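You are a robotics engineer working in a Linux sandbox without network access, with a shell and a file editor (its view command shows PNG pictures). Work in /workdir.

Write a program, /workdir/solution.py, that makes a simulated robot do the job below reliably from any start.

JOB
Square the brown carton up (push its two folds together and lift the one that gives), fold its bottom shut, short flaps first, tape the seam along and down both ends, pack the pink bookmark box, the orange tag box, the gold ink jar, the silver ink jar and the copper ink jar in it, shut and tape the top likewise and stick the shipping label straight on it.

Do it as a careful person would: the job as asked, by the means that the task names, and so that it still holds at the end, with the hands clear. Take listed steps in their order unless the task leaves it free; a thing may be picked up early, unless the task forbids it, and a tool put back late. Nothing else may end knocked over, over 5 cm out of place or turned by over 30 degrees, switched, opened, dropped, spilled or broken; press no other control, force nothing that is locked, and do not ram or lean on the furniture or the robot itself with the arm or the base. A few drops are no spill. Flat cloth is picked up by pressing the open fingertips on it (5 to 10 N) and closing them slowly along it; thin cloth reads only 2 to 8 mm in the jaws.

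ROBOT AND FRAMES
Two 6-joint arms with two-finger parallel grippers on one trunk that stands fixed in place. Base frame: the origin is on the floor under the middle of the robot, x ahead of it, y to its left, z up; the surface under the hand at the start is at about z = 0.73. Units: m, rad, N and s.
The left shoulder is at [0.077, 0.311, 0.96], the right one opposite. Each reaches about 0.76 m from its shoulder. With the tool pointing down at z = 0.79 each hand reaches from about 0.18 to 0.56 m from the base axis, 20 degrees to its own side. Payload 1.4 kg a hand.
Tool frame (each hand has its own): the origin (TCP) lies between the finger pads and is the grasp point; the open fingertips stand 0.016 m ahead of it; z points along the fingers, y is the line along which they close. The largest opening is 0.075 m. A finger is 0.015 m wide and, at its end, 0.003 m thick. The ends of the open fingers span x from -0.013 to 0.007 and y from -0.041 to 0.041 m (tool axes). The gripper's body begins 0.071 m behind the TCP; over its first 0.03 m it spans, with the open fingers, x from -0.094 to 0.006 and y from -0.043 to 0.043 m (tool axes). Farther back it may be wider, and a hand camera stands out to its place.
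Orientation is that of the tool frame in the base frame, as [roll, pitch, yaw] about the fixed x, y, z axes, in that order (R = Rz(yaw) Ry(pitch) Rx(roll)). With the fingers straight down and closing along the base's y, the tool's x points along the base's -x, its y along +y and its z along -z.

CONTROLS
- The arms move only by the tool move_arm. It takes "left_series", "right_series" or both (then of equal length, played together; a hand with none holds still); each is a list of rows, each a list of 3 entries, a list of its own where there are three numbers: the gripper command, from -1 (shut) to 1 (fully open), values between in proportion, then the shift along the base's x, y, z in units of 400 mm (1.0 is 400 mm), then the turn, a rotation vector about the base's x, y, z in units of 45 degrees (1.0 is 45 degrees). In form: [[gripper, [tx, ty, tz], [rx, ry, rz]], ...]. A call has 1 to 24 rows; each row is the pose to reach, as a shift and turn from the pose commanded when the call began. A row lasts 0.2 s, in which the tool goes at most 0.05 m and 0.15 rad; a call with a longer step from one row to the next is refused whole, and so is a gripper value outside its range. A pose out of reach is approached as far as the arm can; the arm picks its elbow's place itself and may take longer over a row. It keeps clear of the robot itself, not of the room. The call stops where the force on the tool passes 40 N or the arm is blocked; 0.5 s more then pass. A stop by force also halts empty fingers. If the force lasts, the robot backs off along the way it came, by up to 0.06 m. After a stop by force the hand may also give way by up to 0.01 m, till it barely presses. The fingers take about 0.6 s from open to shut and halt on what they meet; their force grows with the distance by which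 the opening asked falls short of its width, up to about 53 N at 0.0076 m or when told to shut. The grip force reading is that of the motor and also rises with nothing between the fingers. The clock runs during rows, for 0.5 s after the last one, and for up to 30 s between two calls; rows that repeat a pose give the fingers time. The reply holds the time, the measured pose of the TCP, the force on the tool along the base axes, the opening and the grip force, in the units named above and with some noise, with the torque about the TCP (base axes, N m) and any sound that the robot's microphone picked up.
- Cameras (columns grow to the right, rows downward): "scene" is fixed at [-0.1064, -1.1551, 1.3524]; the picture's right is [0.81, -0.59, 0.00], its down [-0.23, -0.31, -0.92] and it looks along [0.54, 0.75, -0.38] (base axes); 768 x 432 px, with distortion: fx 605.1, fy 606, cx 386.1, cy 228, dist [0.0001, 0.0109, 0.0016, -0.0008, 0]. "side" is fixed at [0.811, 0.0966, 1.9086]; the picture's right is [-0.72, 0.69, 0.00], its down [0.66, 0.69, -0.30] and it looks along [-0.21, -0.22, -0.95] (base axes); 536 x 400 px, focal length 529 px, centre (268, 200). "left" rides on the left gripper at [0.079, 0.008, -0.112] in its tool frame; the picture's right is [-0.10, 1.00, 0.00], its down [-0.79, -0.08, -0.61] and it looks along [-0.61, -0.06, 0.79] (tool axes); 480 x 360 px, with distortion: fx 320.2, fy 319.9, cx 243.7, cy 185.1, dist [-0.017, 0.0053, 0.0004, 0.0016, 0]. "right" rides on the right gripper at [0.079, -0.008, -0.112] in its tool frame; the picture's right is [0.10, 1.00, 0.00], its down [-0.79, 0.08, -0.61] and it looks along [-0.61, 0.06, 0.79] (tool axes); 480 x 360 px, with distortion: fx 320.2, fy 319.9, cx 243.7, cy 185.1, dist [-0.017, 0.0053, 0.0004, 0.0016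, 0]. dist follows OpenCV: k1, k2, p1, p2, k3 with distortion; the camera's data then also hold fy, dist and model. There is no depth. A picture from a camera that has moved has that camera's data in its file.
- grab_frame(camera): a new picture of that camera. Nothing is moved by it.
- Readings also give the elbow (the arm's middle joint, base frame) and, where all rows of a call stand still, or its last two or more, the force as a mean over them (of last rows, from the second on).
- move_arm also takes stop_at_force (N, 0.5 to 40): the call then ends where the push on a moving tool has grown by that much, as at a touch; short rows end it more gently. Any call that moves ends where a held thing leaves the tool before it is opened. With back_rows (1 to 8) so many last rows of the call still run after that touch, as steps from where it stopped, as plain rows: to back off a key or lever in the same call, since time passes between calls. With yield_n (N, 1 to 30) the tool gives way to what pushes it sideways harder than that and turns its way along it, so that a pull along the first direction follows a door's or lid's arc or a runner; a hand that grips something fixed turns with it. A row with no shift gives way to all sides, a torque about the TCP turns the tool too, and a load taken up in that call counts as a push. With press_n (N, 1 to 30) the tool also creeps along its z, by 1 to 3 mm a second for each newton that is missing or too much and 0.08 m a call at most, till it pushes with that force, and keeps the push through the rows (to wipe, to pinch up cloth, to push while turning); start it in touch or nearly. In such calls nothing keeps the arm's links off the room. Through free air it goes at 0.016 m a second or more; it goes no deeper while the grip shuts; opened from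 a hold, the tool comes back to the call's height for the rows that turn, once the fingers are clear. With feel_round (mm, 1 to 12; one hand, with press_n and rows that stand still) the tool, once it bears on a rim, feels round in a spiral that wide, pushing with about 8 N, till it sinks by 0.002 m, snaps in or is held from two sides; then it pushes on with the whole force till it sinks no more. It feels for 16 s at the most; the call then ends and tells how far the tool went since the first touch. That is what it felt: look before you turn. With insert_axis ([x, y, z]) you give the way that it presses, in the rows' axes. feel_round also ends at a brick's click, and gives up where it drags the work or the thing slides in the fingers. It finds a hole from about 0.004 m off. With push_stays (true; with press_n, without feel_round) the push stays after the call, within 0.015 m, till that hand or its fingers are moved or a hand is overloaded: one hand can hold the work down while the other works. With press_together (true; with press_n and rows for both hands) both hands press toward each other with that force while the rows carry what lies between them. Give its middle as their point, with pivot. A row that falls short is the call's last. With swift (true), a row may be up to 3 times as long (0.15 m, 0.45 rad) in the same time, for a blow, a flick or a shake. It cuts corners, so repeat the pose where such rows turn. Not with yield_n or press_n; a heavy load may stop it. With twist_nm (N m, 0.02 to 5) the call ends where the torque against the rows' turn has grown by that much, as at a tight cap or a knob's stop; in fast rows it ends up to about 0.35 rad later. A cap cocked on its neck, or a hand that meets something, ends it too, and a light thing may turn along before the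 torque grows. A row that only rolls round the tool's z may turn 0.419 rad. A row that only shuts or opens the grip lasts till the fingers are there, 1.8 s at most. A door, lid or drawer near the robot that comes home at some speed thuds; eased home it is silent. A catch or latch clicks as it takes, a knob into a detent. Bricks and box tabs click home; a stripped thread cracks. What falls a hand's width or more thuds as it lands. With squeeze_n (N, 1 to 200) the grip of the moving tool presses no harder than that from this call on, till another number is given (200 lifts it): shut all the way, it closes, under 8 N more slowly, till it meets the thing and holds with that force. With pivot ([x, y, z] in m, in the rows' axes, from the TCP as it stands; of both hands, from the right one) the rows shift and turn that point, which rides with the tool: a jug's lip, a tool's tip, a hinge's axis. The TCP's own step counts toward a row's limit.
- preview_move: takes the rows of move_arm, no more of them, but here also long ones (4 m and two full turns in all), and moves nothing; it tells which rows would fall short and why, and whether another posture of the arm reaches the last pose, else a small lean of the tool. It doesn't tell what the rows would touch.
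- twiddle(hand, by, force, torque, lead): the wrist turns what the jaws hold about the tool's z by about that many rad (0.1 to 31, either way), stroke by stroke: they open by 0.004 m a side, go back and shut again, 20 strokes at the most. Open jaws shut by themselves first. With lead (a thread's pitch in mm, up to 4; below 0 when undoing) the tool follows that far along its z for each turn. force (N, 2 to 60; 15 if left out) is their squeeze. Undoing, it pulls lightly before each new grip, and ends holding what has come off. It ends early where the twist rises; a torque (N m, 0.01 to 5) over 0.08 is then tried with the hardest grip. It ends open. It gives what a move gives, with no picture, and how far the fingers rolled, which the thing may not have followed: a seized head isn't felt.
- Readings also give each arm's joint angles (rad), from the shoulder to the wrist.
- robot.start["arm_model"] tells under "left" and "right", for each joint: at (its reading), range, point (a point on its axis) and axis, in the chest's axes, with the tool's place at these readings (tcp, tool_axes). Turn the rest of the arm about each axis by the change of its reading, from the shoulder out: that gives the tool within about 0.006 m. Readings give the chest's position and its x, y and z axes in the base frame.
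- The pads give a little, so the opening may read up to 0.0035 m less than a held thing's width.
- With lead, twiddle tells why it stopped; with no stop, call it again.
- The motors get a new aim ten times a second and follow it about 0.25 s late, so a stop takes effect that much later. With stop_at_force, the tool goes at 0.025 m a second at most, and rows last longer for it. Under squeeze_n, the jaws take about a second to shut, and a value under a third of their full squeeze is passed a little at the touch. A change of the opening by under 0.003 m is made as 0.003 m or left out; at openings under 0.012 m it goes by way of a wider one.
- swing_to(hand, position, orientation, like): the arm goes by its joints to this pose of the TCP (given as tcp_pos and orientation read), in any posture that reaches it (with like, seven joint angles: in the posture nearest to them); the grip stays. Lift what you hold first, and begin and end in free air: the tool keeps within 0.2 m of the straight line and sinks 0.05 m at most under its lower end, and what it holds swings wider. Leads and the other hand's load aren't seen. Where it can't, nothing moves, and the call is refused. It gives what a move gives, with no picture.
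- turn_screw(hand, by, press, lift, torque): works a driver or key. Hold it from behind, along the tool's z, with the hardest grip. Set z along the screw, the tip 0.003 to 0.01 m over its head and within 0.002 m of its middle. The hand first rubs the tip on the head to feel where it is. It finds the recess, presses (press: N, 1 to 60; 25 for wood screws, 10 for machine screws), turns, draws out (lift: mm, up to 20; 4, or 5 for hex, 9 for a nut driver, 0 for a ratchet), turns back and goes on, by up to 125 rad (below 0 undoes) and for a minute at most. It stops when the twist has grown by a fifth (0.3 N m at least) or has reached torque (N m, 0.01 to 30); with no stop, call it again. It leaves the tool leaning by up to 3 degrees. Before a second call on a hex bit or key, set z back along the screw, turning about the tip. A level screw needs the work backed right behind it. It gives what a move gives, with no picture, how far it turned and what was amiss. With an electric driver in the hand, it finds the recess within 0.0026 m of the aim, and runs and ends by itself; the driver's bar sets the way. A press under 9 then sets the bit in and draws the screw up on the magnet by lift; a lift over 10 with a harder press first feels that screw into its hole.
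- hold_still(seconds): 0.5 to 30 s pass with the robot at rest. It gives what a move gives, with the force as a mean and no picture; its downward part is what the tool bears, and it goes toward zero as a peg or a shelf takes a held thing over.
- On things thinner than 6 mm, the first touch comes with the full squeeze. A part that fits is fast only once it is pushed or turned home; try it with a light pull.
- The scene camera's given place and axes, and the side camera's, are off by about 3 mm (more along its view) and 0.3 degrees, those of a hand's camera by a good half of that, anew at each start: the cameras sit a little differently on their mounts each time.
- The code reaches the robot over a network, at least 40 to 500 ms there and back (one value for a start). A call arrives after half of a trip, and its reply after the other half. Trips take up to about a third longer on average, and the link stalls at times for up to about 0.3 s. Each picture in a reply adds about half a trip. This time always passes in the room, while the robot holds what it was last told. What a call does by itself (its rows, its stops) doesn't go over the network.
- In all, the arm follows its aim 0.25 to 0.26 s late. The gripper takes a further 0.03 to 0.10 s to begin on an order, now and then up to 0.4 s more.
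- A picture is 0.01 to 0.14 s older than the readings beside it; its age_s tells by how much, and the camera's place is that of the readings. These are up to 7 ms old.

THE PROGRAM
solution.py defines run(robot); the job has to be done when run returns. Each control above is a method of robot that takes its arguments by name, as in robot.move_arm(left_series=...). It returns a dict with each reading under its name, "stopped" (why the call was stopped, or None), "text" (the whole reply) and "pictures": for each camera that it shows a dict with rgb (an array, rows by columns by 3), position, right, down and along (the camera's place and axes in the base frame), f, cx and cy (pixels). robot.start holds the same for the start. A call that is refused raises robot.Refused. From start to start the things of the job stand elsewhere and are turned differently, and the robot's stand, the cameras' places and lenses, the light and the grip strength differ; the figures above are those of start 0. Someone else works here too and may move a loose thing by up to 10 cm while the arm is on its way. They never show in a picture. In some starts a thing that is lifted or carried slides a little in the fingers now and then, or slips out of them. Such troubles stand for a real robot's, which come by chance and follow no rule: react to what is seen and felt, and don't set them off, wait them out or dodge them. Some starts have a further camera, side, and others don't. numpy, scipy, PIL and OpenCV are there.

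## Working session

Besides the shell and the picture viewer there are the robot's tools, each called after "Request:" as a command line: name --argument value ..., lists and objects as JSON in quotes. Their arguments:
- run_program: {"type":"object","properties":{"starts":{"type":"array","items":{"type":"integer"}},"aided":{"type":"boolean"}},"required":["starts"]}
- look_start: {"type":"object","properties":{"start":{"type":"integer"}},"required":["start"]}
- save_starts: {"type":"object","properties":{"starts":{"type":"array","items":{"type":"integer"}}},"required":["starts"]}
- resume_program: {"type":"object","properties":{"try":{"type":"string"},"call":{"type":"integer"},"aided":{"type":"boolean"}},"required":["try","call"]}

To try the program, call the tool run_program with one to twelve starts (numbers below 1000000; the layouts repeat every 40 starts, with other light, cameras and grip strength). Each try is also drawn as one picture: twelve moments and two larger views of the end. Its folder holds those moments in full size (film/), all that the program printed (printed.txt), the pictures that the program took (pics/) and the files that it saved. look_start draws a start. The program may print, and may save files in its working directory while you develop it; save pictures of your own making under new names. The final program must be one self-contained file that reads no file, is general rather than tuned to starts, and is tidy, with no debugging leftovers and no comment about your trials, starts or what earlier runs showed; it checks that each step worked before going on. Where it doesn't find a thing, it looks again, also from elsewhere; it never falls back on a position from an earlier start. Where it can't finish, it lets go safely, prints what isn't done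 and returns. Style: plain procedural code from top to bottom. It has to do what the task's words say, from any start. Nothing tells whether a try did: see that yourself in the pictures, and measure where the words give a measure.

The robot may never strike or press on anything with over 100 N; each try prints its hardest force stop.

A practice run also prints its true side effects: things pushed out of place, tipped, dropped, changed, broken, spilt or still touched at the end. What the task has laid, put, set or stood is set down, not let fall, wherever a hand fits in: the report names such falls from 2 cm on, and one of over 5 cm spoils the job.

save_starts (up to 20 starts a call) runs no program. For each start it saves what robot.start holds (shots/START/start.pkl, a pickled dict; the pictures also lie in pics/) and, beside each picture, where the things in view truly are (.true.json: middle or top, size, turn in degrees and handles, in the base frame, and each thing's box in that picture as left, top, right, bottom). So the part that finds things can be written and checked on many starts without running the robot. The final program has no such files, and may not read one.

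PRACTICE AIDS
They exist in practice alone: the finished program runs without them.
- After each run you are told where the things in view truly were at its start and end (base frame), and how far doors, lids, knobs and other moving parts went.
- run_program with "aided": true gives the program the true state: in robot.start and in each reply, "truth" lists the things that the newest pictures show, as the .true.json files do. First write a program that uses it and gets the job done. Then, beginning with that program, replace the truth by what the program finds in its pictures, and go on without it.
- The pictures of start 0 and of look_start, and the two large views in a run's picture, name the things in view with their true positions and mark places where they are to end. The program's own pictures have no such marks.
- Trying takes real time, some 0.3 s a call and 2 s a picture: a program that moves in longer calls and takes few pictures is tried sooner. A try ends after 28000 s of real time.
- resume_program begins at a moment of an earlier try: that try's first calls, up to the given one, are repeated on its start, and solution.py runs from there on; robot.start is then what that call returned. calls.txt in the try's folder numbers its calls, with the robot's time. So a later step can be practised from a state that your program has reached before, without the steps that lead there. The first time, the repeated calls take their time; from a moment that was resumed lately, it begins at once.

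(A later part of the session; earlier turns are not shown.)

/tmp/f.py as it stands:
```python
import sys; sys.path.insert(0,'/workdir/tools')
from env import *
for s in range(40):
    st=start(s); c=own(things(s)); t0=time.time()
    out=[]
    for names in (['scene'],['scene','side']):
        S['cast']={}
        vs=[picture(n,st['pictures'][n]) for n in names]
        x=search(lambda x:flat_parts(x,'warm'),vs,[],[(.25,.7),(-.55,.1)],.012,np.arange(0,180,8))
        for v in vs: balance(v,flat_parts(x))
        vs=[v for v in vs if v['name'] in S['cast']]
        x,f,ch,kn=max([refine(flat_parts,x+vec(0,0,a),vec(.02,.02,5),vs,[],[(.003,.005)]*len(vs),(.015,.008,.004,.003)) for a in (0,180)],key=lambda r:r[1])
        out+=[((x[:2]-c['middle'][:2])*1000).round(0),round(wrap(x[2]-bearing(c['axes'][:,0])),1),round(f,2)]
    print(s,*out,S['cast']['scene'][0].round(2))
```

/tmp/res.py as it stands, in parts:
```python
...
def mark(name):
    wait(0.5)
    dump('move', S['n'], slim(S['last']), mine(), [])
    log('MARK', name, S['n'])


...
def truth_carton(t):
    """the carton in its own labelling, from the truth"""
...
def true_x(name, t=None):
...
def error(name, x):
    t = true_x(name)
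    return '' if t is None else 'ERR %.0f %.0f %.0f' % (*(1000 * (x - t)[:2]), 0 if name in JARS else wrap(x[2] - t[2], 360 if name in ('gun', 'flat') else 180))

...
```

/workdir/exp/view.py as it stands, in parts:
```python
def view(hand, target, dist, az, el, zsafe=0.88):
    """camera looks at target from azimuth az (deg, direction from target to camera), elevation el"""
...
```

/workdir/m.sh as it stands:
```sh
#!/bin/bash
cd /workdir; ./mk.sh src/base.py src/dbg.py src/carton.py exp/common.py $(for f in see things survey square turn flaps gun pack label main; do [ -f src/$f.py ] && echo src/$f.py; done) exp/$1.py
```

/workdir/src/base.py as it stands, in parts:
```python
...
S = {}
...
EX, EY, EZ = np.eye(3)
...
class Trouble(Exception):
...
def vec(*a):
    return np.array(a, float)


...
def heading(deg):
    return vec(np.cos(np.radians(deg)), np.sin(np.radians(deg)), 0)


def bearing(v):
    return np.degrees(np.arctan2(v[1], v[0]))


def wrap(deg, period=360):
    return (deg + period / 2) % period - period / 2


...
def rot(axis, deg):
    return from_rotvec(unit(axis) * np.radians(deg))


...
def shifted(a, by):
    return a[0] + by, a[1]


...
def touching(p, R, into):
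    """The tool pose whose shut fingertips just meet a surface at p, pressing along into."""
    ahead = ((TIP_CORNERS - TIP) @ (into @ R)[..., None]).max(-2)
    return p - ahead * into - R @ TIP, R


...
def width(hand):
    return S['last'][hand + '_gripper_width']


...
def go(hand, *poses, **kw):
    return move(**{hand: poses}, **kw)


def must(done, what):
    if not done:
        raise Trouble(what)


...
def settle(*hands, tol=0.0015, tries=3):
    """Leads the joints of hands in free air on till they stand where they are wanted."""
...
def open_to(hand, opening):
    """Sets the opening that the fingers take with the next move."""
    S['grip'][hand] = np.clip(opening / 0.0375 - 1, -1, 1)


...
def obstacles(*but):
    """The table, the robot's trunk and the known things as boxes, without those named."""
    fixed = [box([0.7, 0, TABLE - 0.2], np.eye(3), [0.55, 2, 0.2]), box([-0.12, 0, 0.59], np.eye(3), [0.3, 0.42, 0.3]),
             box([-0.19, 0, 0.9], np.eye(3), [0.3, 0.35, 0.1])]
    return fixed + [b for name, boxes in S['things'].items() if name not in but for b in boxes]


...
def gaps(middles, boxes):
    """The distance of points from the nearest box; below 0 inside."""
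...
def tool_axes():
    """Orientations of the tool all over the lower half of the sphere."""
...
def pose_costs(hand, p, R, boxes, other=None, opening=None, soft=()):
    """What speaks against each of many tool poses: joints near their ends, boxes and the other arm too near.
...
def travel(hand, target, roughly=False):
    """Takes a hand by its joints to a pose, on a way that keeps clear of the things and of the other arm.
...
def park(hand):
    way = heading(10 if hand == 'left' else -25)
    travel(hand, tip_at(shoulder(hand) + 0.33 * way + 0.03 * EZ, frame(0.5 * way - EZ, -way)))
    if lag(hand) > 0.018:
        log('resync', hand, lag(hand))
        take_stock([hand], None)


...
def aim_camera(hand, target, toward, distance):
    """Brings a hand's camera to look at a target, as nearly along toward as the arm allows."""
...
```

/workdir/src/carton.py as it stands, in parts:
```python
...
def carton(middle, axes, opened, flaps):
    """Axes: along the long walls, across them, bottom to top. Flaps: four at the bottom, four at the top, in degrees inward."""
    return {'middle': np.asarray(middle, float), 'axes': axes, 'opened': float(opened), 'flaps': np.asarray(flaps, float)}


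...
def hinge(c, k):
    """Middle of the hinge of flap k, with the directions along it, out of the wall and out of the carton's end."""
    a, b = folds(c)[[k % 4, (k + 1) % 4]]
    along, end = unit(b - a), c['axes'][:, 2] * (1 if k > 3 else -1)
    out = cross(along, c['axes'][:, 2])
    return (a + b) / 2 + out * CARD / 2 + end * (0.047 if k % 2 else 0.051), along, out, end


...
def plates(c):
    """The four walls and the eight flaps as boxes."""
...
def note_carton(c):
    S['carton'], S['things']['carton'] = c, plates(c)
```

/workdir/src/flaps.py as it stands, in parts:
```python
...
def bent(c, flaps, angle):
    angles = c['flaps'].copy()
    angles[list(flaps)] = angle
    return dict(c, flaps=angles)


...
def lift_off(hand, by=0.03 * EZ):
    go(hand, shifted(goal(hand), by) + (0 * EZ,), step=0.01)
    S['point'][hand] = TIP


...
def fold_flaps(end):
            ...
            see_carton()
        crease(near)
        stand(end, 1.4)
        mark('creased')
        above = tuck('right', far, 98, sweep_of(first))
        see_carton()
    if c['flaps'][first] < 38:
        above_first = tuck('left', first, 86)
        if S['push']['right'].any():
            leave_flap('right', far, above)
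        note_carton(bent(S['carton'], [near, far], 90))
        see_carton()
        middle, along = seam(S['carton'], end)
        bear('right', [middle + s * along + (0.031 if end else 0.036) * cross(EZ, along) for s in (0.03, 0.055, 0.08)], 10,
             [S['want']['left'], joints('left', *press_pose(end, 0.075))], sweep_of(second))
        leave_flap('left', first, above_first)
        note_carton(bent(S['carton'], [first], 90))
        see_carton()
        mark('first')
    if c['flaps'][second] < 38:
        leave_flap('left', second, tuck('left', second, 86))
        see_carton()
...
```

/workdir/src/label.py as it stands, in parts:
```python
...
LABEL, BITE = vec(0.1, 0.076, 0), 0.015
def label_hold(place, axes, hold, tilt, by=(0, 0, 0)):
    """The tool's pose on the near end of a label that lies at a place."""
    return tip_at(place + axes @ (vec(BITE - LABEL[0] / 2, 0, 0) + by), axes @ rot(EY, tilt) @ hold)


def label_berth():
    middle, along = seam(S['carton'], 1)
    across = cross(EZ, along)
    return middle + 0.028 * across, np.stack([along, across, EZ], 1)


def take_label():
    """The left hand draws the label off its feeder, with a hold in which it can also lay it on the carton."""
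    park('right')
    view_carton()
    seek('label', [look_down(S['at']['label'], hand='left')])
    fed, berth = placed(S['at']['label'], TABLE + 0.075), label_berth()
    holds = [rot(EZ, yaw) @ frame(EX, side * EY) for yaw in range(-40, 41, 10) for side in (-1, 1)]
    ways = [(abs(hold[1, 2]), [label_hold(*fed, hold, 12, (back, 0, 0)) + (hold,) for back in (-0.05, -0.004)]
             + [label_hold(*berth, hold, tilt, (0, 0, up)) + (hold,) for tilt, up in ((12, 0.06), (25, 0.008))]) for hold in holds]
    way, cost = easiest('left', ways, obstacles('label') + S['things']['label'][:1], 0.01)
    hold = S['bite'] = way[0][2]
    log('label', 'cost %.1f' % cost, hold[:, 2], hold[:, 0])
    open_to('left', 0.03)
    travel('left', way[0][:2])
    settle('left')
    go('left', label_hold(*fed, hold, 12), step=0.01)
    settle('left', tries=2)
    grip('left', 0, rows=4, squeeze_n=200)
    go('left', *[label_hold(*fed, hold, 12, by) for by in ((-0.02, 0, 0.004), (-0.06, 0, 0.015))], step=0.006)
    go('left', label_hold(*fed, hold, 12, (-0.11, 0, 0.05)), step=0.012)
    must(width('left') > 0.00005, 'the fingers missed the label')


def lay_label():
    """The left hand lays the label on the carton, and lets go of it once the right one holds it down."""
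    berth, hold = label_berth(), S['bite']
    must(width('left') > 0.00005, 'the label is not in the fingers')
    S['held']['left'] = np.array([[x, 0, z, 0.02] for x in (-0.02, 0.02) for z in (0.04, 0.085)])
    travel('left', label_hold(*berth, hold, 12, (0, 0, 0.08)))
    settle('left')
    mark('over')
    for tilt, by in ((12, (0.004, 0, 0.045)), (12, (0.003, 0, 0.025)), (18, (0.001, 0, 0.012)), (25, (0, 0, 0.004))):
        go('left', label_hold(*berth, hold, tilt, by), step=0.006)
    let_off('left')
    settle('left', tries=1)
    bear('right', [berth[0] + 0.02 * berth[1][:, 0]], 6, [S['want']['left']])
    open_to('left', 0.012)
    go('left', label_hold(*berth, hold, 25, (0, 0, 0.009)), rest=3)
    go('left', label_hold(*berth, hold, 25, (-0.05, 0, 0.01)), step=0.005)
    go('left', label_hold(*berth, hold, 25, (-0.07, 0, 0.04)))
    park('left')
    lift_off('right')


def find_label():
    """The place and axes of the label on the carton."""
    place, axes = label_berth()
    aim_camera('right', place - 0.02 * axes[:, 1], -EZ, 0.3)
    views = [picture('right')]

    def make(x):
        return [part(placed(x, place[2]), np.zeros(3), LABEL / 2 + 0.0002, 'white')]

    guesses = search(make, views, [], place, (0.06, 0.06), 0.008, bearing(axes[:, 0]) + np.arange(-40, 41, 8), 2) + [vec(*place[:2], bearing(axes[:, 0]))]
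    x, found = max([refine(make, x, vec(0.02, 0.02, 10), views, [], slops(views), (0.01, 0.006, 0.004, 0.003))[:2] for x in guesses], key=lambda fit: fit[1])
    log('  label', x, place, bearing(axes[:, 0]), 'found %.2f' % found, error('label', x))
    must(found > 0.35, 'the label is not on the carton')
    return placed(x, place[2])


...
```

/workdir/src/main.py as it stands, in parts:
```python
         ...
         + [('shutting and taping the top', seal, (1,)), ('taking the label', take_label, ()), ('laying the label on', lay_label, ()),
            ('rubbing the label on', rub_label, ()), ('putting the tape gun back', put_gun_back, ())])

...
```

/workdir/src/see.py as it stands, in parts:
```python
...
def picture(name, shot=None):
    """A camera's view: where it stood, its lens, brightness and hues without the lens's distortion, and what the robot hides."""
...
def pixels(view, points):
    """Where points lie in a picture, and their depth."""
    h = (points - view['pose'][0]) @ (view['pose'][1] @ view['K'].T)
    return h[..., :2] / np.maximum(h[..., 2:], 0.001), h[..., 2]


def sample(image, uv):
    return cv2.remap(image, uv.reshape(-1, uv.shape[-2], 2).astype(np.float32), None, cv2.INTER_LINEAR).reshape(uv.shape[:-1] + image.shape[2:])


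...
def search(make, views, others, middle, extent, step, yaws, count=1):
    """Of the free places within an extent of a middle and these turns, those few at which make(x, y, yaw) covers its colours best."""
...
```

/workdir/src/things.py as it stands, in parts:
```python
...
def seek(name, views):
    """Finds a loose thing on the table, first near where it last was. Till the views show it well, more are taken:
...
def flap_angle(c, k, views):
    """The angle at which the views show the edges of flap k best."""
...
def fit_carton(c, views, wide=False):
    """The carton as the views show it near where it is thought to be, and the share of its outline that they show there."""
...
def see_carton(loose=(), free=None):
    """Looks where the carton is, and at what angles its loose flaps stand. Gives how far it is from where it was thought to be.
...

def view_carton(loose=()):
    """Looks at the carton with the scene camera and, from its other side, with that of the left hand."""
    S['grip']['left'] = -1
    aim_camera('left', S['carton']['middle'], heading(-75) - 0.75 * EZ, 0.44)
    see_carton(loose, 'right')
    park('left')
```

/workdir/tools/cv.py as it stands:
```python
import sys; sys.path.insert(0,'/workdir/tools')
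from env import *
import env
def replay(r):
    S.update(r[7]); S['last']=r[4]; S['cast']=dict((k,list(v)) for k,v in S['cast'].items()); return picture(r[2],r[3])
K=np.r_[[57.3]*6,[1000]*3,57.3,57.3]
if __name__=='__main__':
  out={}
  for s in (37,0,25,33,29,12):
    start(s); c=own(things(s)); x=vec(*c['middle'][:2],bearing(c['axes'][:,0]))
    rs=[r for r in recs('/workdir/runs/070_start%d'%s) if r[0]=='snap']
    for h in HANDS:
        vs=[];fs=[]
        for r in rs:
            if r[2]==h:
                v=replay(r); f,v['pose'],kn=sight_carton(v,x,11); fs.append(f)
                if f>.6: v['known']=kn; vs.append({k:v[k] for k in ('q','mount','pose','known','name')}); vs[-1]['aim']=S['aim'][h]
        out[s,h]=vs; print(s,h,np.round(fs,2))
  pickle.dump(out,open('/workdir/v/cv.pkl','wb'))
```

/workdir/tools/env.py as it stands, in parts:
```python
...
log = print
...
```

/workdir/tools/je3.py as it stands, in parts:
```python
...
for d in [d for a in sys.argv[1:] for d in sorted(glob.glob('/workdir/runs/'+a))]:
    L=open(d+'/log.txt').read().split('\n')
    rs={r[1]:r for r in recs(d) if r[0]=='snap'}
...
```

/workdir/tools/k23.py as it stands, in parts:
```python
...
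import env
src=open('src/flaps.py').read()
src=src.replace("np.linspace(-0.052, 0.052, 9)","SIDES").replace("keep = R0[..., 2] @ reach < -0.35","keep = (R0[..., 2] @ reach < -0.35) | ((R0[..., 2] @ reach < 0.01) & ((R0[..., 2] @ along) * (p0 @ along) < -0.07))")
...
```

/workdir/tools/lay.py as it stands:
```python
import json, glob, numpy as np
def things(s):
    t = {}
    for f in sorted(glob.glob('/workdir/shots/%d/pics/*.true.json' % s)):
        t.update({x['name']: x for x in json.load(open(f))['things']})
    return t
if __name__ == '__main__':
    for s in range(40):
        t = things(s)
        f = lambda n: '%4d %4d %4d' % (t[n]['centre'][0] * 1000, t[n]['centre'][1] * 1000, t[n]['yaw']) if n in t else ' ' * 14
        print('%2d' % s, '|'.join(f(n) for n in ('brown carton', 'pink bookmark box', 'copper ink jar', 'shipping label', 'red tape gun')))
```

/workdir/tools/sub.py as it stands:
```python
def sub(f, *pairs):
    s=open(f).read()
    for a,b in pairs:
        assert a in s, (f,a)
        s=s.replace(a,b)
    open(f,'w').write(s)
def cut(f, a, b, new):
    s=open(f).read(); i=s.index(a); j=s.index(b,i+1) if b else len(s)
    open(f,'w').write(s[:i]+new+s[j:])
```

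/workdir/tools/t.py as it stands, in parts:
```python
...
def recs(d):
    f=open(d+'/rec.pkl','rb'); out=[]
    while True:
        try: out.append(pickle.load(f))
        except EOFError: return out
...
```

```bash
cd /workdir; cat > /tmp/e.py <<'E'
exec(open('tools/sub.py').read())
s=open('src/label.py').read()
s=s[:s.index('def find_label')]+'''def label_in(view):
    """The share of the label's rim that a view shows on the carton, and its place and axes. It holds more blue than anything round it."""
    (place, axes), best = label_berth(), (0, None)
    blue = cv2.morphologyEx(np.log(np.maximum(view['look'] @ vec(1, -1 / 9, -1 / 3), 1)), cv2.MORPH_CLOSE, np.ones((7, 7)))
    grid, rims = np.moveaxis(np.mgrid[-130:131, -130:131, 0:1][..., 0], 0, 2) * 0.001, np.zeros((2, 101, 77))
    rims[0, 0], rims[0, -1], rims[1, :, 0], rims[1, :, -1] = 1, -1, 1, -1
    for turn in np.arange(-30, 31):
        A = axes @ rot(EZ, turn)
        uv = pixels(view, place + grid @ A.T)[0]
        rises = np.tanh(np.array(np.gradient(sample(blue, uv))) / 0.03) * sample(view['free'], uv)
        share = sum(cv2.filter2D(rise, -1, rim, borderType=cv2.BORDER_CONSTANT) for rise, rim in zip(rises, rims)) / np.abs(rims).sum()
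        best = max(best, (share.max(), (place + A @ grid.reshape(-1, 3)[share.argmax()], A)), key=lambda fit: fit[0])
    return best


def find_label():
    """The place and axes of the label on the carton."""
    open_to('right', 0.075)
    for distance, toward in (0.3, -EZ), (0.36, heading(60) - 2 * EZ):
        aim_camera('right', label_berth()[0], toward, distance)
        share, found = label_in(picture('right'))
        log('  label', 'share %.2f' % share, error('label', vec(*found[0][:2], bearing(found[1][:, 0]))))
        if share > 0.5:
            return found
    raise Trouble('the label is not on the carton')


def press_label():
    """Presses the label on all over with the right fingertips, from its middle outward."""
    place, axes = find_label()
    spots = [place + axes @ (0.38 * LABEL * vec(a, b, 0)) for a, b in ((0, 0), (-1, 0), (-1, 1), (0, 1), (1, 1), (1, 0), (1, -1), (0, -1), (-1, -1))]
    spots = [at for at in spots if gaps(at - 0.003 * EZ, plates(S['carton'])) < 0.003]
    S['grip']['right'] = -1
    cost = np.max([pose_costs('right', *touching(at + rise * EZ, tool_axes(), -EZ), obstacles('carton'), None, 0, plates(S['carton']))
                   for at in spots for rise in (0, 0.02)], 0) + 3 * (1 + tool_axes()[:, 2, 2]) ** 2
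    R = tool_axes()[cost.argmin()]
    log('rub', 'cost %.1f' % cost.min())
    travel('right', touching(place + 0.03 * EZ, R, -EZ))
    for at in spots:
        above = touching(at + 0.018 * EZ, R, -EZ)
        go('right', above, shifted(above, -0.015 * EZ), touching(at, R, -EZ) + (-6 * EZ,), step=0.012, rest=2)
        go('right', above + (0 * EZ,), step=0.012, rest=0)
    lift_off('right')
    view_carton(hand='right')
    askew = wrap(bearing(find_label()[1][:, 0]) - bearing(S['carton']['axes'][:, 0]), 180)
    if abs(askew) > 10:
        print('Not done: the label is stuck on %.0f degrees askew.' % abs(askew))
'''
open('src/label.py','w').write(s)
sub('src/main.py',("('rubbing the label on', rub_label","('pressing the label on', press_label"))
sub('src/label.py',("""    park('right')
    view_carton()
    seek('label'""","""    park('right')
    seek('label'"""),
("""    ways = [(abs(hold[1, 2]), [label_hold(*fed, hold, 12, (back, 0, 0)) + (hold,) for back in (-0.05, -0.004)]
""","""    ways = [(abs(hold[1, 2]), [label_hold(*fed, hold, 12, by) + (hold,) for by in ((-0.05, 0, 0), (-0.004, 0, 0), (-0.065, 0, 0.02), (-0.085, 0, 0.07))]
"""),
("""    go('left', *[label_hold(*fed, hold, 12, by) for by in ((-0.02, 0, 0.004), (-0.06, 0, 0.015))], step=0.006)
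    go('left', label_hold(*fed, hold, 12, (-0.11, 0, 0.05)), step=0.012)
""","""    go('left', *[label_hold(*fed, hold, 12, by) for by in ((-0.02, 0, 0.004), (-0.06, 0, 0.015))], step=0.006)
    go('left', label_hold(*fed, hold, 12, (-0.11, 0, 0.07)), step=0.012)
"""),
("""    berth, hold = label_berth(), S['bite']
    must(width('left') > 0.00005, 'the label is not in the fingers')
    S['held']['left'] = np.array([[x, 0, z, 0.02] for x in (-0.02, 0.02) for z in (0.04, 0.085)])
""","""    must(width('left') > 0.00005, 'the label is not in the fingers')
    S['held']['left'] = np.array([[x, 0, z, 0.02] for x in (-0.02, 0.02) for z in (0.04, 0.085)])
    view_carton(hand='right')
    berth, hold = label_berth(), S['bite']
"""))
sub('src/label.py',("(-0.065, 0, 0.02), (-0.085, 0, 0.07))]","(-0.06, 0, 0.015), (-0.11, 0, 0.07))]"))
sub('src/things.py',('''def view_carton(loose=()):
    """Looks at the carton with the scene camera and, from its other side, with that of the left hand."""
    S['grip']['left'] = -1
    aim_camera('left', S['carton']['middle'], heading(-75) - 0.75 * EZ, 0.44)
    see_carton(loose, 'right')
    park('left')''','''def view_carton(loose=(), hand='left'):
    """Looks at the carton with the scene camera and that of a hand."""
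    S['grip'][hand] = -1
    aim_camera(hand, S['carton']['middle'], heading(-75) - 0.75 * EZ if hand == 'left' else heading(50) - 2 * EZ, 0.44 if hand == 'left' else 0.36)
    see_carton(loose, 'right')
    park(hand)'''))
E
python3 /tmp/e.py; ./m.sh full; cd tools; cat > le.py <<'E'
from cv import *
import glob,os,re
for d in [d for a in sys.argv[1:] for d in sorted(glob.glob('/workdir/runs/'+a))]:
    L=open(d+'/log.txt').read(); m=re.search(r'MARK laying the label on (\d+)',L)
    if not m: continue
    out=[]
    for r in recs(d):
        if r[0]=='snap' and r[2]=='right' and r[1]>int(m[1]):
            v=replay(r); 
            if np.linalg.norm((v['pose'][0]-S['carton']['middle'])[:2])>.15: continue
            s,f=label_in(v); t=r[5]; t=t['things'] if isinstance(t,dict) else t; t={x['name']:x for x in t}
            out.append('%.2f %s'%(s,true_x('label',t) is not None and (np.r_[1000*(f[0]-true_x('label',t))[:2],wrap(bearing(f[1][:,0])-true_x('label',t)[2],180)]).round(0).astype(int)))
    print(d[-3:],' | '.join(out))
E
python3 le.py '109_*' '103_*' '098_*'
```

```text
271 0.84 [0 3 0] | 0.79 [-5  5  0] | 0.86 [0 1 1]
272 0.81 [ 4 -8  1] | 0.63 [-4 -2  0] | 0.85 [ 5 -9  1]
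274 0.98 [-4 -1  0] | 0.60 [ 39 -40   3] | 0.98 [-2 -1 -1]
275 0.82 [-3 -3  2] | 0.86 [0 1 0] | 0.83 [-2 -3  1]
276 0.83 [ 4 -2  1] | 0.77 [ 3  1 -1] | 0.82 [ 3 -1  1]
277 0.84 [-3 -2  0] | 0.79 [-6  5  0] | 0.83 [-3 -1  1]
279 0.68 [-1  1  0] | 0.57 [-1  0  0] | 0.55 [-1  0  0] | 0.82 [-4  0  0] | 0.80 [-1 -1  1]
283 0.82 [1 5 1] | 0.75 [1 2 0] | 0.80 [1 5 1]
257 0.86 [ 0 -6  1] | 0.67 [-1  0  1] | 0.90 [ 0 -7  0]
258 0.80 [ 1 -3  1] | 0.80 [ 1 -2  0] | 0.79 [ 0 -3  1]
261 0.66 [-4  2  0] | 0.85 [-3  3  0] | 0.44 [-94 -14   2]
264 0.63 [ 3 -2  0] | 0.67 [6 3 1] | 0.74 [ 2 -2  1]
267 0.79 [-3 -4  1] | 0.78 [ 1 -5  1] | 0.82 [-3 -5  1]
200 0.83 [ 5 -2  1] | 0.88 [ 0 -2  1] | 0.84 [ 4 -3  2]
209 0.84 [-1  3  1] | 0.73 [0 1 0] | 0.85 [0 3 1]
214 0.81 [0 0 1] | 0.82 [-2  3  0] | 0.82 [0 0 2]
```

```bash
cd /workdir; cat > /tmp/e.py <<'E'
exec(open('tools/sub.py').read())
sub('src/label.py',("""    view_carton(hand='right')
    berth, hold = label_berth(), S['bite']
    travel('left', label_hold(*berth, hold, 12, (0, 0, 0.08)))
    settle('left')
    mark('over')
""","""    view_carton(hand='right')
    berth, hold = label_berth(), S['bite']
    travel('left', label_hold(*berth, hold, 12, (0, 0, 0.08)))
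    settle('left')
    hanging = berth[0] + 0.06 * EZ, berth[1] @ rot(EY, 18)
    open_to('right', 0.075)
    aim_camera('right', hanging[0], -EZ, 0.3)
    share, (_, axes) = label_in(picture('right'), *hanging)
    askew = bearing(axes[:, 0] @ hanging[1])
    log('  hanging', 'share %.2f askew %.0f' % (share, askew))
    if share > 0.55:
        hold = rot(EZ, -askew) @ hold
    mark('over')
"""),
("""def label_in(view):
    \"\"\"The share of the label's rim that a view shows on the carton, and its place and axes. It holds more blue than anything round it.\"\"\"
    (place, axes), best = label_berth(), (0, None)
""","""def label_in(view, place, axes):
    \"\"\"The share of the label's rim that a view shows near a place, and its place and axes. It holds more blue than anything round it.\"\"\"
    best = -1, None
"""),
("label_in(picture('right'))","label_in(picture('right'), *label_berth())"))
s=open('src/label.py').read()
a=s.index('def label_in'); b=s.index('def find_label'); f=s[a:b]; s=s[:a]+s[b:]; s=s.replace('def take_label',f+'def take_label')
open('src/label.py','w').write(s)
sub('src/flaps.py',("""    if S['push']['right'].any():
        lift_off('right')
    see_carton()
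""","""    if S['push']['right'].any():
        lift_off('right')
    see_carton([first, second])
    must(S['carton']['flaps'][[first, second]].min() > 62, 'a long flap is still up')
    note_carton(bent(S['carton'], [first, second], 90))
"""))
E
python3 /tmp/e.py; ./m.sh full; cd tools; cat > fe.py <<'E'
"""the long flaps' angles as seen after the press"""
from cv import *
import glob,os,re
for d in [d for a in sys.argv[1:] for d in sorted(glob.glob('/workdir/runs/'+a))]:
    L=open(d+'/log.txt').read(); ns=[int(x) for x in re.findall(r'MARK shut (\d+)',L)][:3]; rs=[r for r in recs(d) if r[0]=='snap']; out=[]
    for n in ns:
        mine_=[r for r in rs if n-4<=r[1]<n and r[2]!='side']
        views=[replay(r) for r in mine_]; c=S['carton']; e=4*int(hinge(c,4)[3][2]>0); c=fit_carton(c,views)[0]
        t=mine_[-1][5]; t=t['things'] if isinstance(t,dict) else t; t=truth_carton({x['name']:x for x in t})
        out.append('%s %s true %s'%([v['name'][:2] for v in views],[int(flap_angle(c,k,views)) for k in (e,e+2)],t is not None and t['flaps'][[e,e+2]].round(0)))
    print(d[-3:],' | '.join(out).replace("'",''))
E
python3 fe.py '109_*' '103_start25[78]'
```

```text
269 [sc, ri] [92, 88] true [90. 85.] | [sc, ri] [84, 92] true [85. 88.] | [sc, ri] [84, 92] true [86. 88.]
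270 
271 [sc] [92, 120] true [90. 87.] | [sc, ri] [80, 88] true [83. 86.] | [sc, ri] [92, 84] true [90. 89.]
272 [sc, ri] [96, 92] true [90. 88.] | [sc, ri] [88, 92] true [90. 88.]
273 [sc, ri] [92, 88] true [90. 88.] | [sc, ri] [92, 56] true [90. 90.] | [sc] [92, 92] true [90. 90.]
274 [sc, ri] [96, 92] true [89. 89.] | [sc, ri] [88, 92] true [90. 88.]
275 [sc] [100, 120] true [90. 88.] | [sc, ri] [88, 84] true [90. 88.]
276 [sc, ri] [88, 24] true [90. 19.] | [sc, ri] [88, 100] true [90. 90.] | [sc, ri] [88, 104] true [90. 89.]
277 [sc, ri] [88, 100] true [90. 89.] | [sc, ri] [88, 108] true [90. 89.]
278 [sc, ri] [96, 72] true [90. 88.]
279 [sc, ri] [92, 92] true [90. 88.] | [sc, ri] [88, 124] true [90. 88.]
283 [sc, ri] [96, 104] true [90. 88.] | [sc, ri] [96, 84] true [90. 89.]
257 [sc, ri] [84, 88] true [85. 87.] | [sc, ri] [88, 92] true [90. 87.]
258 [sc, ri] [88, 8] true [90. 12.] | [sc, ri] [88, 92] true [90. 89.] | [sc, ri] [88, 92] true [90. 89.]
```

```bash
cd /workdir; sed -i "s/.min() > 62, 'a long flap is still up'/.min() > 45, 'a long flap is still up'/" src/flaps.py; ./m.sh full; sed -n 1,200p tools/dry.py | head -80; OMP_NUM_THREADS=1 LIM=6 timeout 500 python3 tools/dry.py 12 29 2>&1 | tail -30 | cut -c1-200
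```

```text
"""dry.py layouts...: plays solution.py with an ideal arm and ideal eyes to find errors and reach problems"""
import sys, os, pickle, copy, io, re, time, numpy as np, contextlib
from scipy.spatial.transform import Rotation as Ro
sys.path.insert(0, '/workdir/tools')
os.makedirs('/tmp/dry%d'%os.getpid(), exist_ok=True); os.chdir('/tmp/dry%d'%os.getpid())
from lay import things
LAY=pickle.load(open('/workdir/v/layouts.pkl','rb'))
class Robot:
    class Refused(Exception): pass
    def __init__(s, n):
        s.start = pickle.load(open('/workdir/shots/%d/start.pkl' % n, 'rb')); s.n = 0
        s.now = copy.deepcopy({k: v for k, v in s.start.items() if k != 'pictures'})
    def reply(s):
        s.n += 1
        return dict(s.now, stopped=None, text='', pictures={})
    def move_arm(s, **k):
        s.now=dict(s.now)
        for h in ('left', 'right'):
            rows = k.get(h + '_series')
            if not rows: continue
            assert 1 <= len(rows) <= 24
            p,R=G['forward'](h,G['S']['want'][h]); s.now[h+'_tcp_pos']=list(p); s.now[h+'_orientation']=list(Ro.from_matrix(R).as_euler('xyz'))
            s.now[h + '_gripper_width'] = max(s.w, (rows[-1][0] + 1) * .0375); n = len(rows)
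        s.now['t'] += .2 * n + .5
        return s.reply()
    def hold_still(s, seconds): return s.reply()
    def grab_frame(s, camera): return dict(s.reply(), pictures={camera: s.start['pictures']['scene']})
def one(n, show):
    global G
    G={}; exec(compile(open(os.environ.get('SOL','/workdir/solution.py')).read(),'solution.py','exec'),G); S=G['S']; r=Robot(n); r.w=.003; L=LAY[n]; lines=[]
    G['log']=lambda *a: lines.append(' '.join(map(str,a))); G['trace']=G['mark']=G['dump']=lambda *a: None
    def survey():
        for h in G['HANDS']: G['park'](h)
        G['note_carton'](G['flat_carton'](L['flat']))
        for k in ('tray','gun','label','pink','orange','gold','silver','copper'): G['note'](k,L[k])
        S['edge'],S['home']=L['edge'],L['gun']; S['own']=S['carton']
        G['fence']()
    G['STEPS'][0]=('survey',survey,())
    G['picture']=lambda name: None
    G['fit_flat']=lambda views: (S['carton'], 0.9)
    def see(loose=(),free=None):
        if not S['taken']: r.w=.003
        G['note_carton'](G['level'](S['carton'])); return 0
    G['flap_angle']=lambda c,k,v: c['flaps'][k]
    G['see_carton']=see; G['tape_shows']=lambda *a: True; G['find_label']=G['label_berth']
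    def recheck(name,hand): r.w=.0218 if name=='gun' else G['SIZES'][name][1]-.001; return np.zeros(3),np.eye(3)
    G['recheck']=recheck; G['seek']=lambda name,views: G['note'](name,S['at'][name]); G['fit_thing']=lambda name,x,views,rise=0:(x,2)
    lo=G['let_off']
    def let_off(h): lo(h); r.w=.003
    G['let_off']=let_off
    rt=G['roller_to']
    def roller_to(place,lean,force,**kw):
        d=rt(place,lean,force,**kw); f=np.linalg.norm(force)
        if min(abs(f-2.5),abs(f-4))<.01:
            S['creep']=S.get('creep',0)+1
            if S['creep']%6==0: return d+.016*force/f
        return d
    G['roller_to']=roller_to; G['TRIES']=1
    for k,v in PATCH.items(): exec(v,G)
    out=io.StringIO(); t0=time.time()
    with contextlib.redirect_stdout(out): G['run'](r)
    costs=[]
    for l in lines:
        m=re.match(r'(.*?) ?cost ([-0-9. inf]*[0-9f])',l)
        if m: costs.append((m.group(1).split(' ')[0][:2]+''.join(m.group(1).split(' ')[1:2])[:2],max(float(x) for x in m.group(2).split())))
        m=re.match(r'travel (.)\w+ (-[0-9.]+)',l)
        if m and float(m.group(2))<-.004: costs.append(('TR'+m.group(1),-1000*float(m.group(2))))
    print('%2d'%n,'%dc %ds %.0fs'%(r.n,r.now['t'],time.time()-t0),' '.join('%s:%.0f'%c for c in costs if c[1]>LIM),out.getvalue().split('Not done')[0].replace('The carton is packed, taped and labelled.','').replace('\n',' '),flush=True)
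    if show: open('/tmp/drylog.txt','w').write('\n'.join(lines))
LIM=float(os.environ.get('LIM',4)); PATCH={'a':os.environ['PATCH']} if 'PATCH' in os.environ else {}
if __name__=='__main__':
    ns=[int(a) for a in sys.argv[1:]]
    for n in ns: one(n,len(ns)==1)
Traceback (most recent call last):
  File "/workdir/tools/dry.py", line 73, in <module>
    for n in ns: one(n,len(ns)==1)
                 ~~~^^^^^^^^^^^^^^
  File "/workdir/tools/dry.py", line 61, in one
    with contextlib.redirect_stdout(out): G['run'](r)
                                          ~~~~~~~~^^^
  File "solution.py", line 2589, in run
    work(STEPS)
    ~~~~^^^^^^^
  File "solution.py", line 2578, in work
    if not attempt(*step):
           ~~~~~~~^^^^^^^
  File "solution.py", line 2559, in attempt
    step(*arguments)
    ~~~~^^^^^^^^^^^^
  File "solution.py", line 2457, in lay_label
    share, (_, axes) = label_in(picture('right'), *hanging)
                       ~~~~~~~~^^^^^^^^^^^^^^^^^^^^^^^^^^^^
  File "solution.py", line 2412, in label_in
    blue = cv2.morphologyEx(np.log(np.maximum(view['look'] @ vec(1, -1 / 9, -1 / 3), 1)), cv2.MORPH_CLOSE, np.ones((7, 7)))
                                              ~~~~^^^^^^^^
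TypeError: 'NoneType' object is not subscriptable
```

```bash
cd /workdir; sed -i "s/G\['find_label'\]=G\['label_berth'\]/G['label_in']=lambda v,p,a:(1,(p,a))/" tools/dry.py; (OMP_NUM_THREADS=1 LIM=6 timeout 550 python3 tools/dry.py 12 29 35 11 2>&1 | tail -8 | cut -c1-200) & OMP_NUM_THREADS=1 LIM=6 timeout 550 python3 tools/dry.py 34 31 3 8 2>&1 | tail -8 | cut -c1-200; wait
```

```text
12 596c 1257s 30s clri:8 paor:7  
29 553c 1114s 27s sq0:7 clri:9 paor:7 la:8  
35 573c 1197s 28s clri:8 rerp:7 paor:7  
11 555c 1163s 26s clri:8 paor:7  
34 540c 1088s 29s sl:9 clri:9 paor:7  
31 596c 1240s 27s clri:8 rerp:7 paor:7 rels:13 pasi:13  
 3 576c 1193s 31s clri:8 paor:8  
 8 584c 1220s 29s clri:8 paor:7  
```

Request:
run_program --starts '[309,310,313,318,288,290,303,306,297,298,314,316]' --aided true

```text
start 309: the program ran to its end; ended at 1517 s after 849 calls; force stops 0; side effects: none; picture: runs/110_start309/film.png
truly, at the start (base frame, m): pink bookmark box middle [0.337, -0.015, 0.746], turned -87.0 degrees; brown carton inside top [0.317, -0.263, 0.808], turned -93.0 degrees; orange tag box middle [0.422, -0.01, 0.75], turned -87.0 degrees; gold ink jar middle [0.496, 0.058, 0.754], turned -87.0 degrees; silver ink jar middle [0.499, -0.005, 0.754], turned -87.0 degrees; copper ink jar middle [0.503, -0.069, 0.754], turned -87.0 degrees; shipping label middle [0.652, -0.069, 0.805], turned -77.0 degrees; brown carton left bottom flap middle [0.279, -0.226, 0.738], turned to 0.0 degrees (shut 90.0, open 0.0); brown carton front bottom flap middle [0.273, -0.261, 0.732], turned to 0.0 degrees (shut 90.0, open 0.0); brown carton left wall middle [0.364, -0.23, 0.738], turned to 2.0 degrees (shut 90.0, open 0.0); brown carton back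 bottom flap middle [0.266, -0.41, 0.741], turned to 0.0 degrees (shut 90.0, open 0.0); brown carton back wall middle [0.355, -0.414, 0.741], turned to 178.0 degrees (shut 90.0, open 0.0); brown carton left top flap middle [0.448, -0.234, 0.738], turned to 0.0 degrees (shut 90.0, open 0.0); brown carton front top flap middle [0.451, -0.269, 0.732], turned to 0.0 degrees (shut 90.0, open 0.0); brown carton right bottom flap middle [0.269, -0.446, 0.734], turned to -0.0 degrees (shut 90.0, open 0.0); brown carton right wall middle [0.354, -0.45, 0.734], turned to 2.0 degrees (shut 90.0, open 0.0)
truly, at the end (base frame, m): brown carton middle [0.497, -0.234, 0.782], turned -57.0 degrees; pink bookmark box middle [0.471, -0.271, 0.749], turned 123.0 degrees; brown carton inside top [0.433, -0.276, 0.738], turned -57.0 degrees; orange tag box middle [0.422, -0.316, 0.753], turned -57.0 degrees; gold ink jar middle [0.494, -0.323, 0.781], turned 151.0 degrees; silver ink jar middle [0.468, -0.281, 0.781], turned -111.0 degrees; copper ink jar middle [0.444, -0.346, 0.789], turned -151.0 degrees; shipping label middle [0.457, -0.257, 0.835], turned -147.0 degrees; brown carton back top flap middle [0.401, -0.299, 0.833], turned to 90.0 degrees (shut 90.0, open 0.0); brown carton right top flap middle [0.473, -0.339, 0.829], turned to 89.9 degrees (shut 90.0, open 0.0); brown carton back wall middle [0.369, -0.319, 0.782], turned to 90.9 degrees (shut 90.0, open 0.0); brown carton right wall middle [0.494, -0.371, 0.782], turned to 89.1 degrees (shut 90.0, open 0.0); brown carton front top flap middle [0.465, -0.255, 0.833], turned to 90.2 degrees (shut 90.0, open 0.0); brown carton left top flap middle [0.394, -0.215, 0.828], turned to 92.2 degrees (shut 90.0, open 0.0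); brown carton back bottom flap middle [0.401, -0.299, 0.732], turned to 90.0 degrees (shut 90.0, open 0.0); brown carton right bottom flap middle [0.473, -0.339, 0.735], turned to 89.7 degrees (shut 90.0, open 0.0)
truly, parts that move: brown carton left bottom flap turns from 90 (shut) to 0 (open) degrees: 0 at the start, -0.4 to 99.4 on the way, 89.7 at the end; brown carton front bottom flap turns from 90 (shut) to 0 (open) degrees: 0 at the start, -0.5 to 90.3 on the way, 90 at the end; brown carton left wall turns from 90 (shut) to 0 (open) degrees: 2 at the start, 2 to 135 on the way, 89.1 at the end; brown carton back bottom flap turns from 90 (shut) to 0 (open) degrees: 0 at the start, -2.5 to 90.2 on the way, 90 at the end; brown carton back wall turns from 90 (shut) to 0 (open) degrees: 178 at the start, 45 to 178 on the way, 90.9 at the end; brown carton left top flap turns from 90 (shut) to 0 (open) degrees: 0 at the start, -4.7 to 172 on the way, 92.2 at the end; brown carton front top flap turns from 90 (shut) to 0 (open) degrees: 0 at the start, -2.1 to 90.3 on the way, 90.2 at the end; brown carton right bottom flap turns from 90 (shut) to 0 (open) degrees: -0 at the start, -4.8 to 172 on the way, 89.7 at the end
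The carton is packed, taped and labelled.

start 310: the program ran to its end; ended at 1849 s after 967 calls; force stops 1, the hardest at 40 N; side effects: none; picture: runs/110_start310/film.png
truly, at the start (base frame, m): brown carton middle [0.51, -0.094, 0.732], turned -72.0 degrees; pink bookmark box middle [0.393, 0.149, 0.746], turned -90.0 degrees; brown carton inside top [0.468, -0.108, 0.808], turned -72.0 degrees; orange tag box middle [0.478, 0.149, 0.75], turned -90.0 degrees; gold ink jar middle [0.556, 0.214, 0.754], turned -90.0 degrees; silver ink jar middle [0.556, 0.15, 0.754], turned -90.0 degrees; copper ink jar middle [0.557, 0.086, 0.754], turned -90.0 degrees; shipping label middle [0.663, 0.102, 0.805], turned -105.0 degrees; brown carton left bottom flap middle [0.419, -0.087, 0.738], turned to 0.0 degrees (shut 90.0, open 0.0); brown carton front bottom flap middle [0.426, -0.122, 0.732], turned to 0.0 degrees (shut 90.0, open 0.0); brown carton back bottom flap middle [0.473, -0.264, 0.741], turned to 0.0 degrees (shut 90.0, open 0.0); brown carton left wall middle [0.499, -0.061, 0.738], turned to 2.0 degrees (shut 90.0, open 0.0); brown carton right bottom flap middle [0.487, -0.296, 0.734], turned to -0.0 degrees (shut 90.0, open 0.0); brown carton back wall middle [0.557, -0.237, 0.741], turned to 178.0 degrees (shut 90.0, open 0.0); brown carton right wall middle [0.568, -0.27, 0.734], turned to 2.0 degrees (shut 90.0, open 0.0); brown carton left top flap middle [0.58, -0.034, 0.738], turned to 0.0 degrees (shut 90.0, open 0.0)
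truly, at the end (base frame, m): brown carton middle [0.485, -0.128, 0.782], turned -44.0 degrees; orange tag box middle [0.449, -0.239, 0.753], turned 136.0 degrees; copper ink jar middle [0.461, -0.25, 0.789], turned 174.0 degrees; shipping label middle [0.453, -0.163, 0.835], turned -132.0 degrees; brown carton back top flap middle [0.405, -0.211, 0.833], turned to 90.0 degrees (shut 90.0, open 0.0); brown carton back wall middle [0.378, -0.239, 0.782], turned to 90.1 degrees (shut 90.0, open 0.0); brown carton right top flap middle [0.485, -0.235, 0.829], turned to 89.9 degrees (shut 90.0, open 0.0); red tape gun middle [0.482, -0.53, 0.759], turned 0.0 degrees; brown carton right wall middle [0.512, -0.261, 0.782], turned to 89.9 degrees (shut 90.0, open 0.0); brown carton front top flap middle [0.458, -0.156, 0.833], turned to 90.2 degrees (shut 90.0, open 0.0); brown carton left top flap middle [0.378, -0.133, 0.828], turned to 92.1 degrees (shut 90.0, open 0.0); brown carton back bottom flap middle [0.405, -0.211, 0.732], turned to 90.0 degrees (shut 90.0, open 0.0); order tray middle [0.473, 0.149, 0.735], turned -90.0 degrees; brown carton left wall middle [0.351, -0.106, 0.782], turned to 89.9 degrees (shut 90.0, open 0.0); orange t-shirt middle [0.701, 0.403, 0.766], its own corners (two of the hem, then the upper outer ends) [[0.705, 0.324, 0.735], [0.697, 0.396, 0.735], [0.799, 0.452, 0.735], [0.624, 0.348, 0.735]], the middle of its top edge [0.724, 0.487, 0.739], 21% lying open; shirt basket middle [0.71, 0.4, 0.772], turned 0.0 degrees
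truly, parts that move: brown carton left bottom flap turns from 90 (shut) to 0 (open) degrees: 0 at the start, 0 to 97 on the way, 89.8 at the end; brown carton front bottom flap turns from 90 (shut) to 0 (open) degrees: 0 at the start, 0 to 90.3 on the way, 90.1 at the end; brown carton back bottom flap turns from 90 (shut) to 0 (open) degrees: 0 at the start, -15.5 to 90.3 on the way, 90 at the end; brown carton left wall turns from 90 (shut) to 0 (open) degrees: 2 at the start, 2 to 135 on the way, 89.9 at the end; brown carton right bottom flap turns from 90 (shut) to 0 (open) degrees: -0 at the start, -4.7 to 172 on the way, 89.7 at the end; brown carton back wall turns from 90 (shut) to 0 (open) degrees: 178 at the start, 45 to 178 on the way, 90.1 at the end; brown carton right wall turns from 90 (shut) to 0 (open) degrees: 2 at the start, 2 to 135 on the way, 89.9 at the end; brown carton left top flap turns from 90 (shut) to 0 (open) degrees: 0 at the start, -3.1 to 172 on the way, 92.1 at the end
While shutting and taping the top: the tape gun slipped from the fingers.
While shutting and taping the top: the right arm was stopped on its way.
The carton is packed, taped and labelled.

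start 313: the program ran to its end; ended at 1989 s after 919 calls; force stops 0; side effects: none; picture: runs/110_start313/film.png
truly, at the start (base frame, m): brown carton middle [0.377, -0.044, 0.732], turned -100.0 degrees; pink bookmark box middle [0.33, 0.194, 0.746], turned -90.0 degrees; brown carton inside top [0.333, -0.037, 0.808], turned -100.0 degrees; orange tag box middle [0.415, 0.194, 0.75], turned -90.0 degrees; gold ink jar middle [0.493, 0.258, 0.754], turned -90.0 degrees; silver ink jar middle [0.493, 0.194, 0.754], turned -90.0 degrees; copper ink jar middle [0.493, 0.13, 0.754], turned -90.0 degrees; shipping label middle [0.655, 0.155, 0.805], turned -115.0 degrees; brown carton front bottom flap middle [0.29, -0.029, 0.732], turned to 0.0 degrees (shut 90.0, open 0.0); brown carton left bottom flap middle [0.3, 0.005, 0.738], turned to 0.0 degrees (shut 90.0, open 0.0); brown carton back bottom flap middle [0.263, -0.176, 0.741], turned to 0.0 degrees (shut 90.0, open 0.0); brown carton left wall middle [0.383, -0.01, 0.738], turned to 2.0 degrees (shut 90.0, open 0.0); order tray middle [0.41, 0.194, 0.735], turned -90.0 degrees; brown carton back wall middle [0.351, -0.192, 0.741], turned to 178.0 degrees (shut 90.0, open 0.0); brown carton left top flap middle [0.467, -0.025, 0.738], turned to 0.0 degrees (shut 90.0, open 0.0); brown carton front top flap middle [0.465, -0.06, 0.732], turned to 0.0 degrees (shut 90.0, open 0.0)
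truly, at the end (base frame, m): brown carton middle [0.494, -0.153, 0.782], turned -49.0 degrees; shipping label middle [0.457, -0.186, 0.835], turned -139.0 degrees; brown carton back top flap middle [0.41, -0.232, 0.833], turned to 89.9 degrees (shut 90.0, open 0.0); brown carton right top flap middle [0.485, -0.261, 0.829], turned to 89.9 degrees (shut 90.0, open 0.0); red tape gun middle [0.469, -0.471, 0.759], turned -4.0 degrees; brown carton back wall middle [0.381, -0.257, 0.782], turned to 92.1 degrees (shut 90.0, open 0.0); brown carton right wall middle [0.511, -0.289, 0.782], turned to 87.9 degrees (shut 90.0, open 0.0); order tray middle [0.414, 0.179, 0.735], turned -91.0 degrees; brown carton front top flap middle [0.465, -0.178, 0.833], turned to 90.2 degrees (shut 90.0, open 0.0); brown carton left top flap middle [0.39, -0.148, 0.828], turned to 92.2 degrees (shut 90.0, open 0.0); brown carton back bottom flap middle [0.41, -0.232, 0.732], turned to 90.0 degrees (shut 90.0, open 0.0); orange t-shirt middle [0.65, 0.453, 0.766], its own corners (two of the hem, then the upper outer ends) [[0.655, 0.374, 0.735], [0.647, 0.446, 0.735], [0.749, 0.503, 0.735], [0.574, 0.398, 0.735]], the middle of its top edge [0.673, 0.537, 0.739], 21% lying open; brown carton left wall middle [0.364, -0.12, 0.782], turned to 87.9 degrees (shut 90.0, open 0.0); shirt basket middle [0.66, 0.45, 0.772], turned 0.0 degrees; brown carton front bottom flap middle [0.465, -0.178, 0.732], turned to 90.0 degrees (shut 90.0, open 0.0); brown carton left bottom flap middle [0.39, -0.148, 0.735], turned to 89.7 degrees (shut 90.0, open 0.0)
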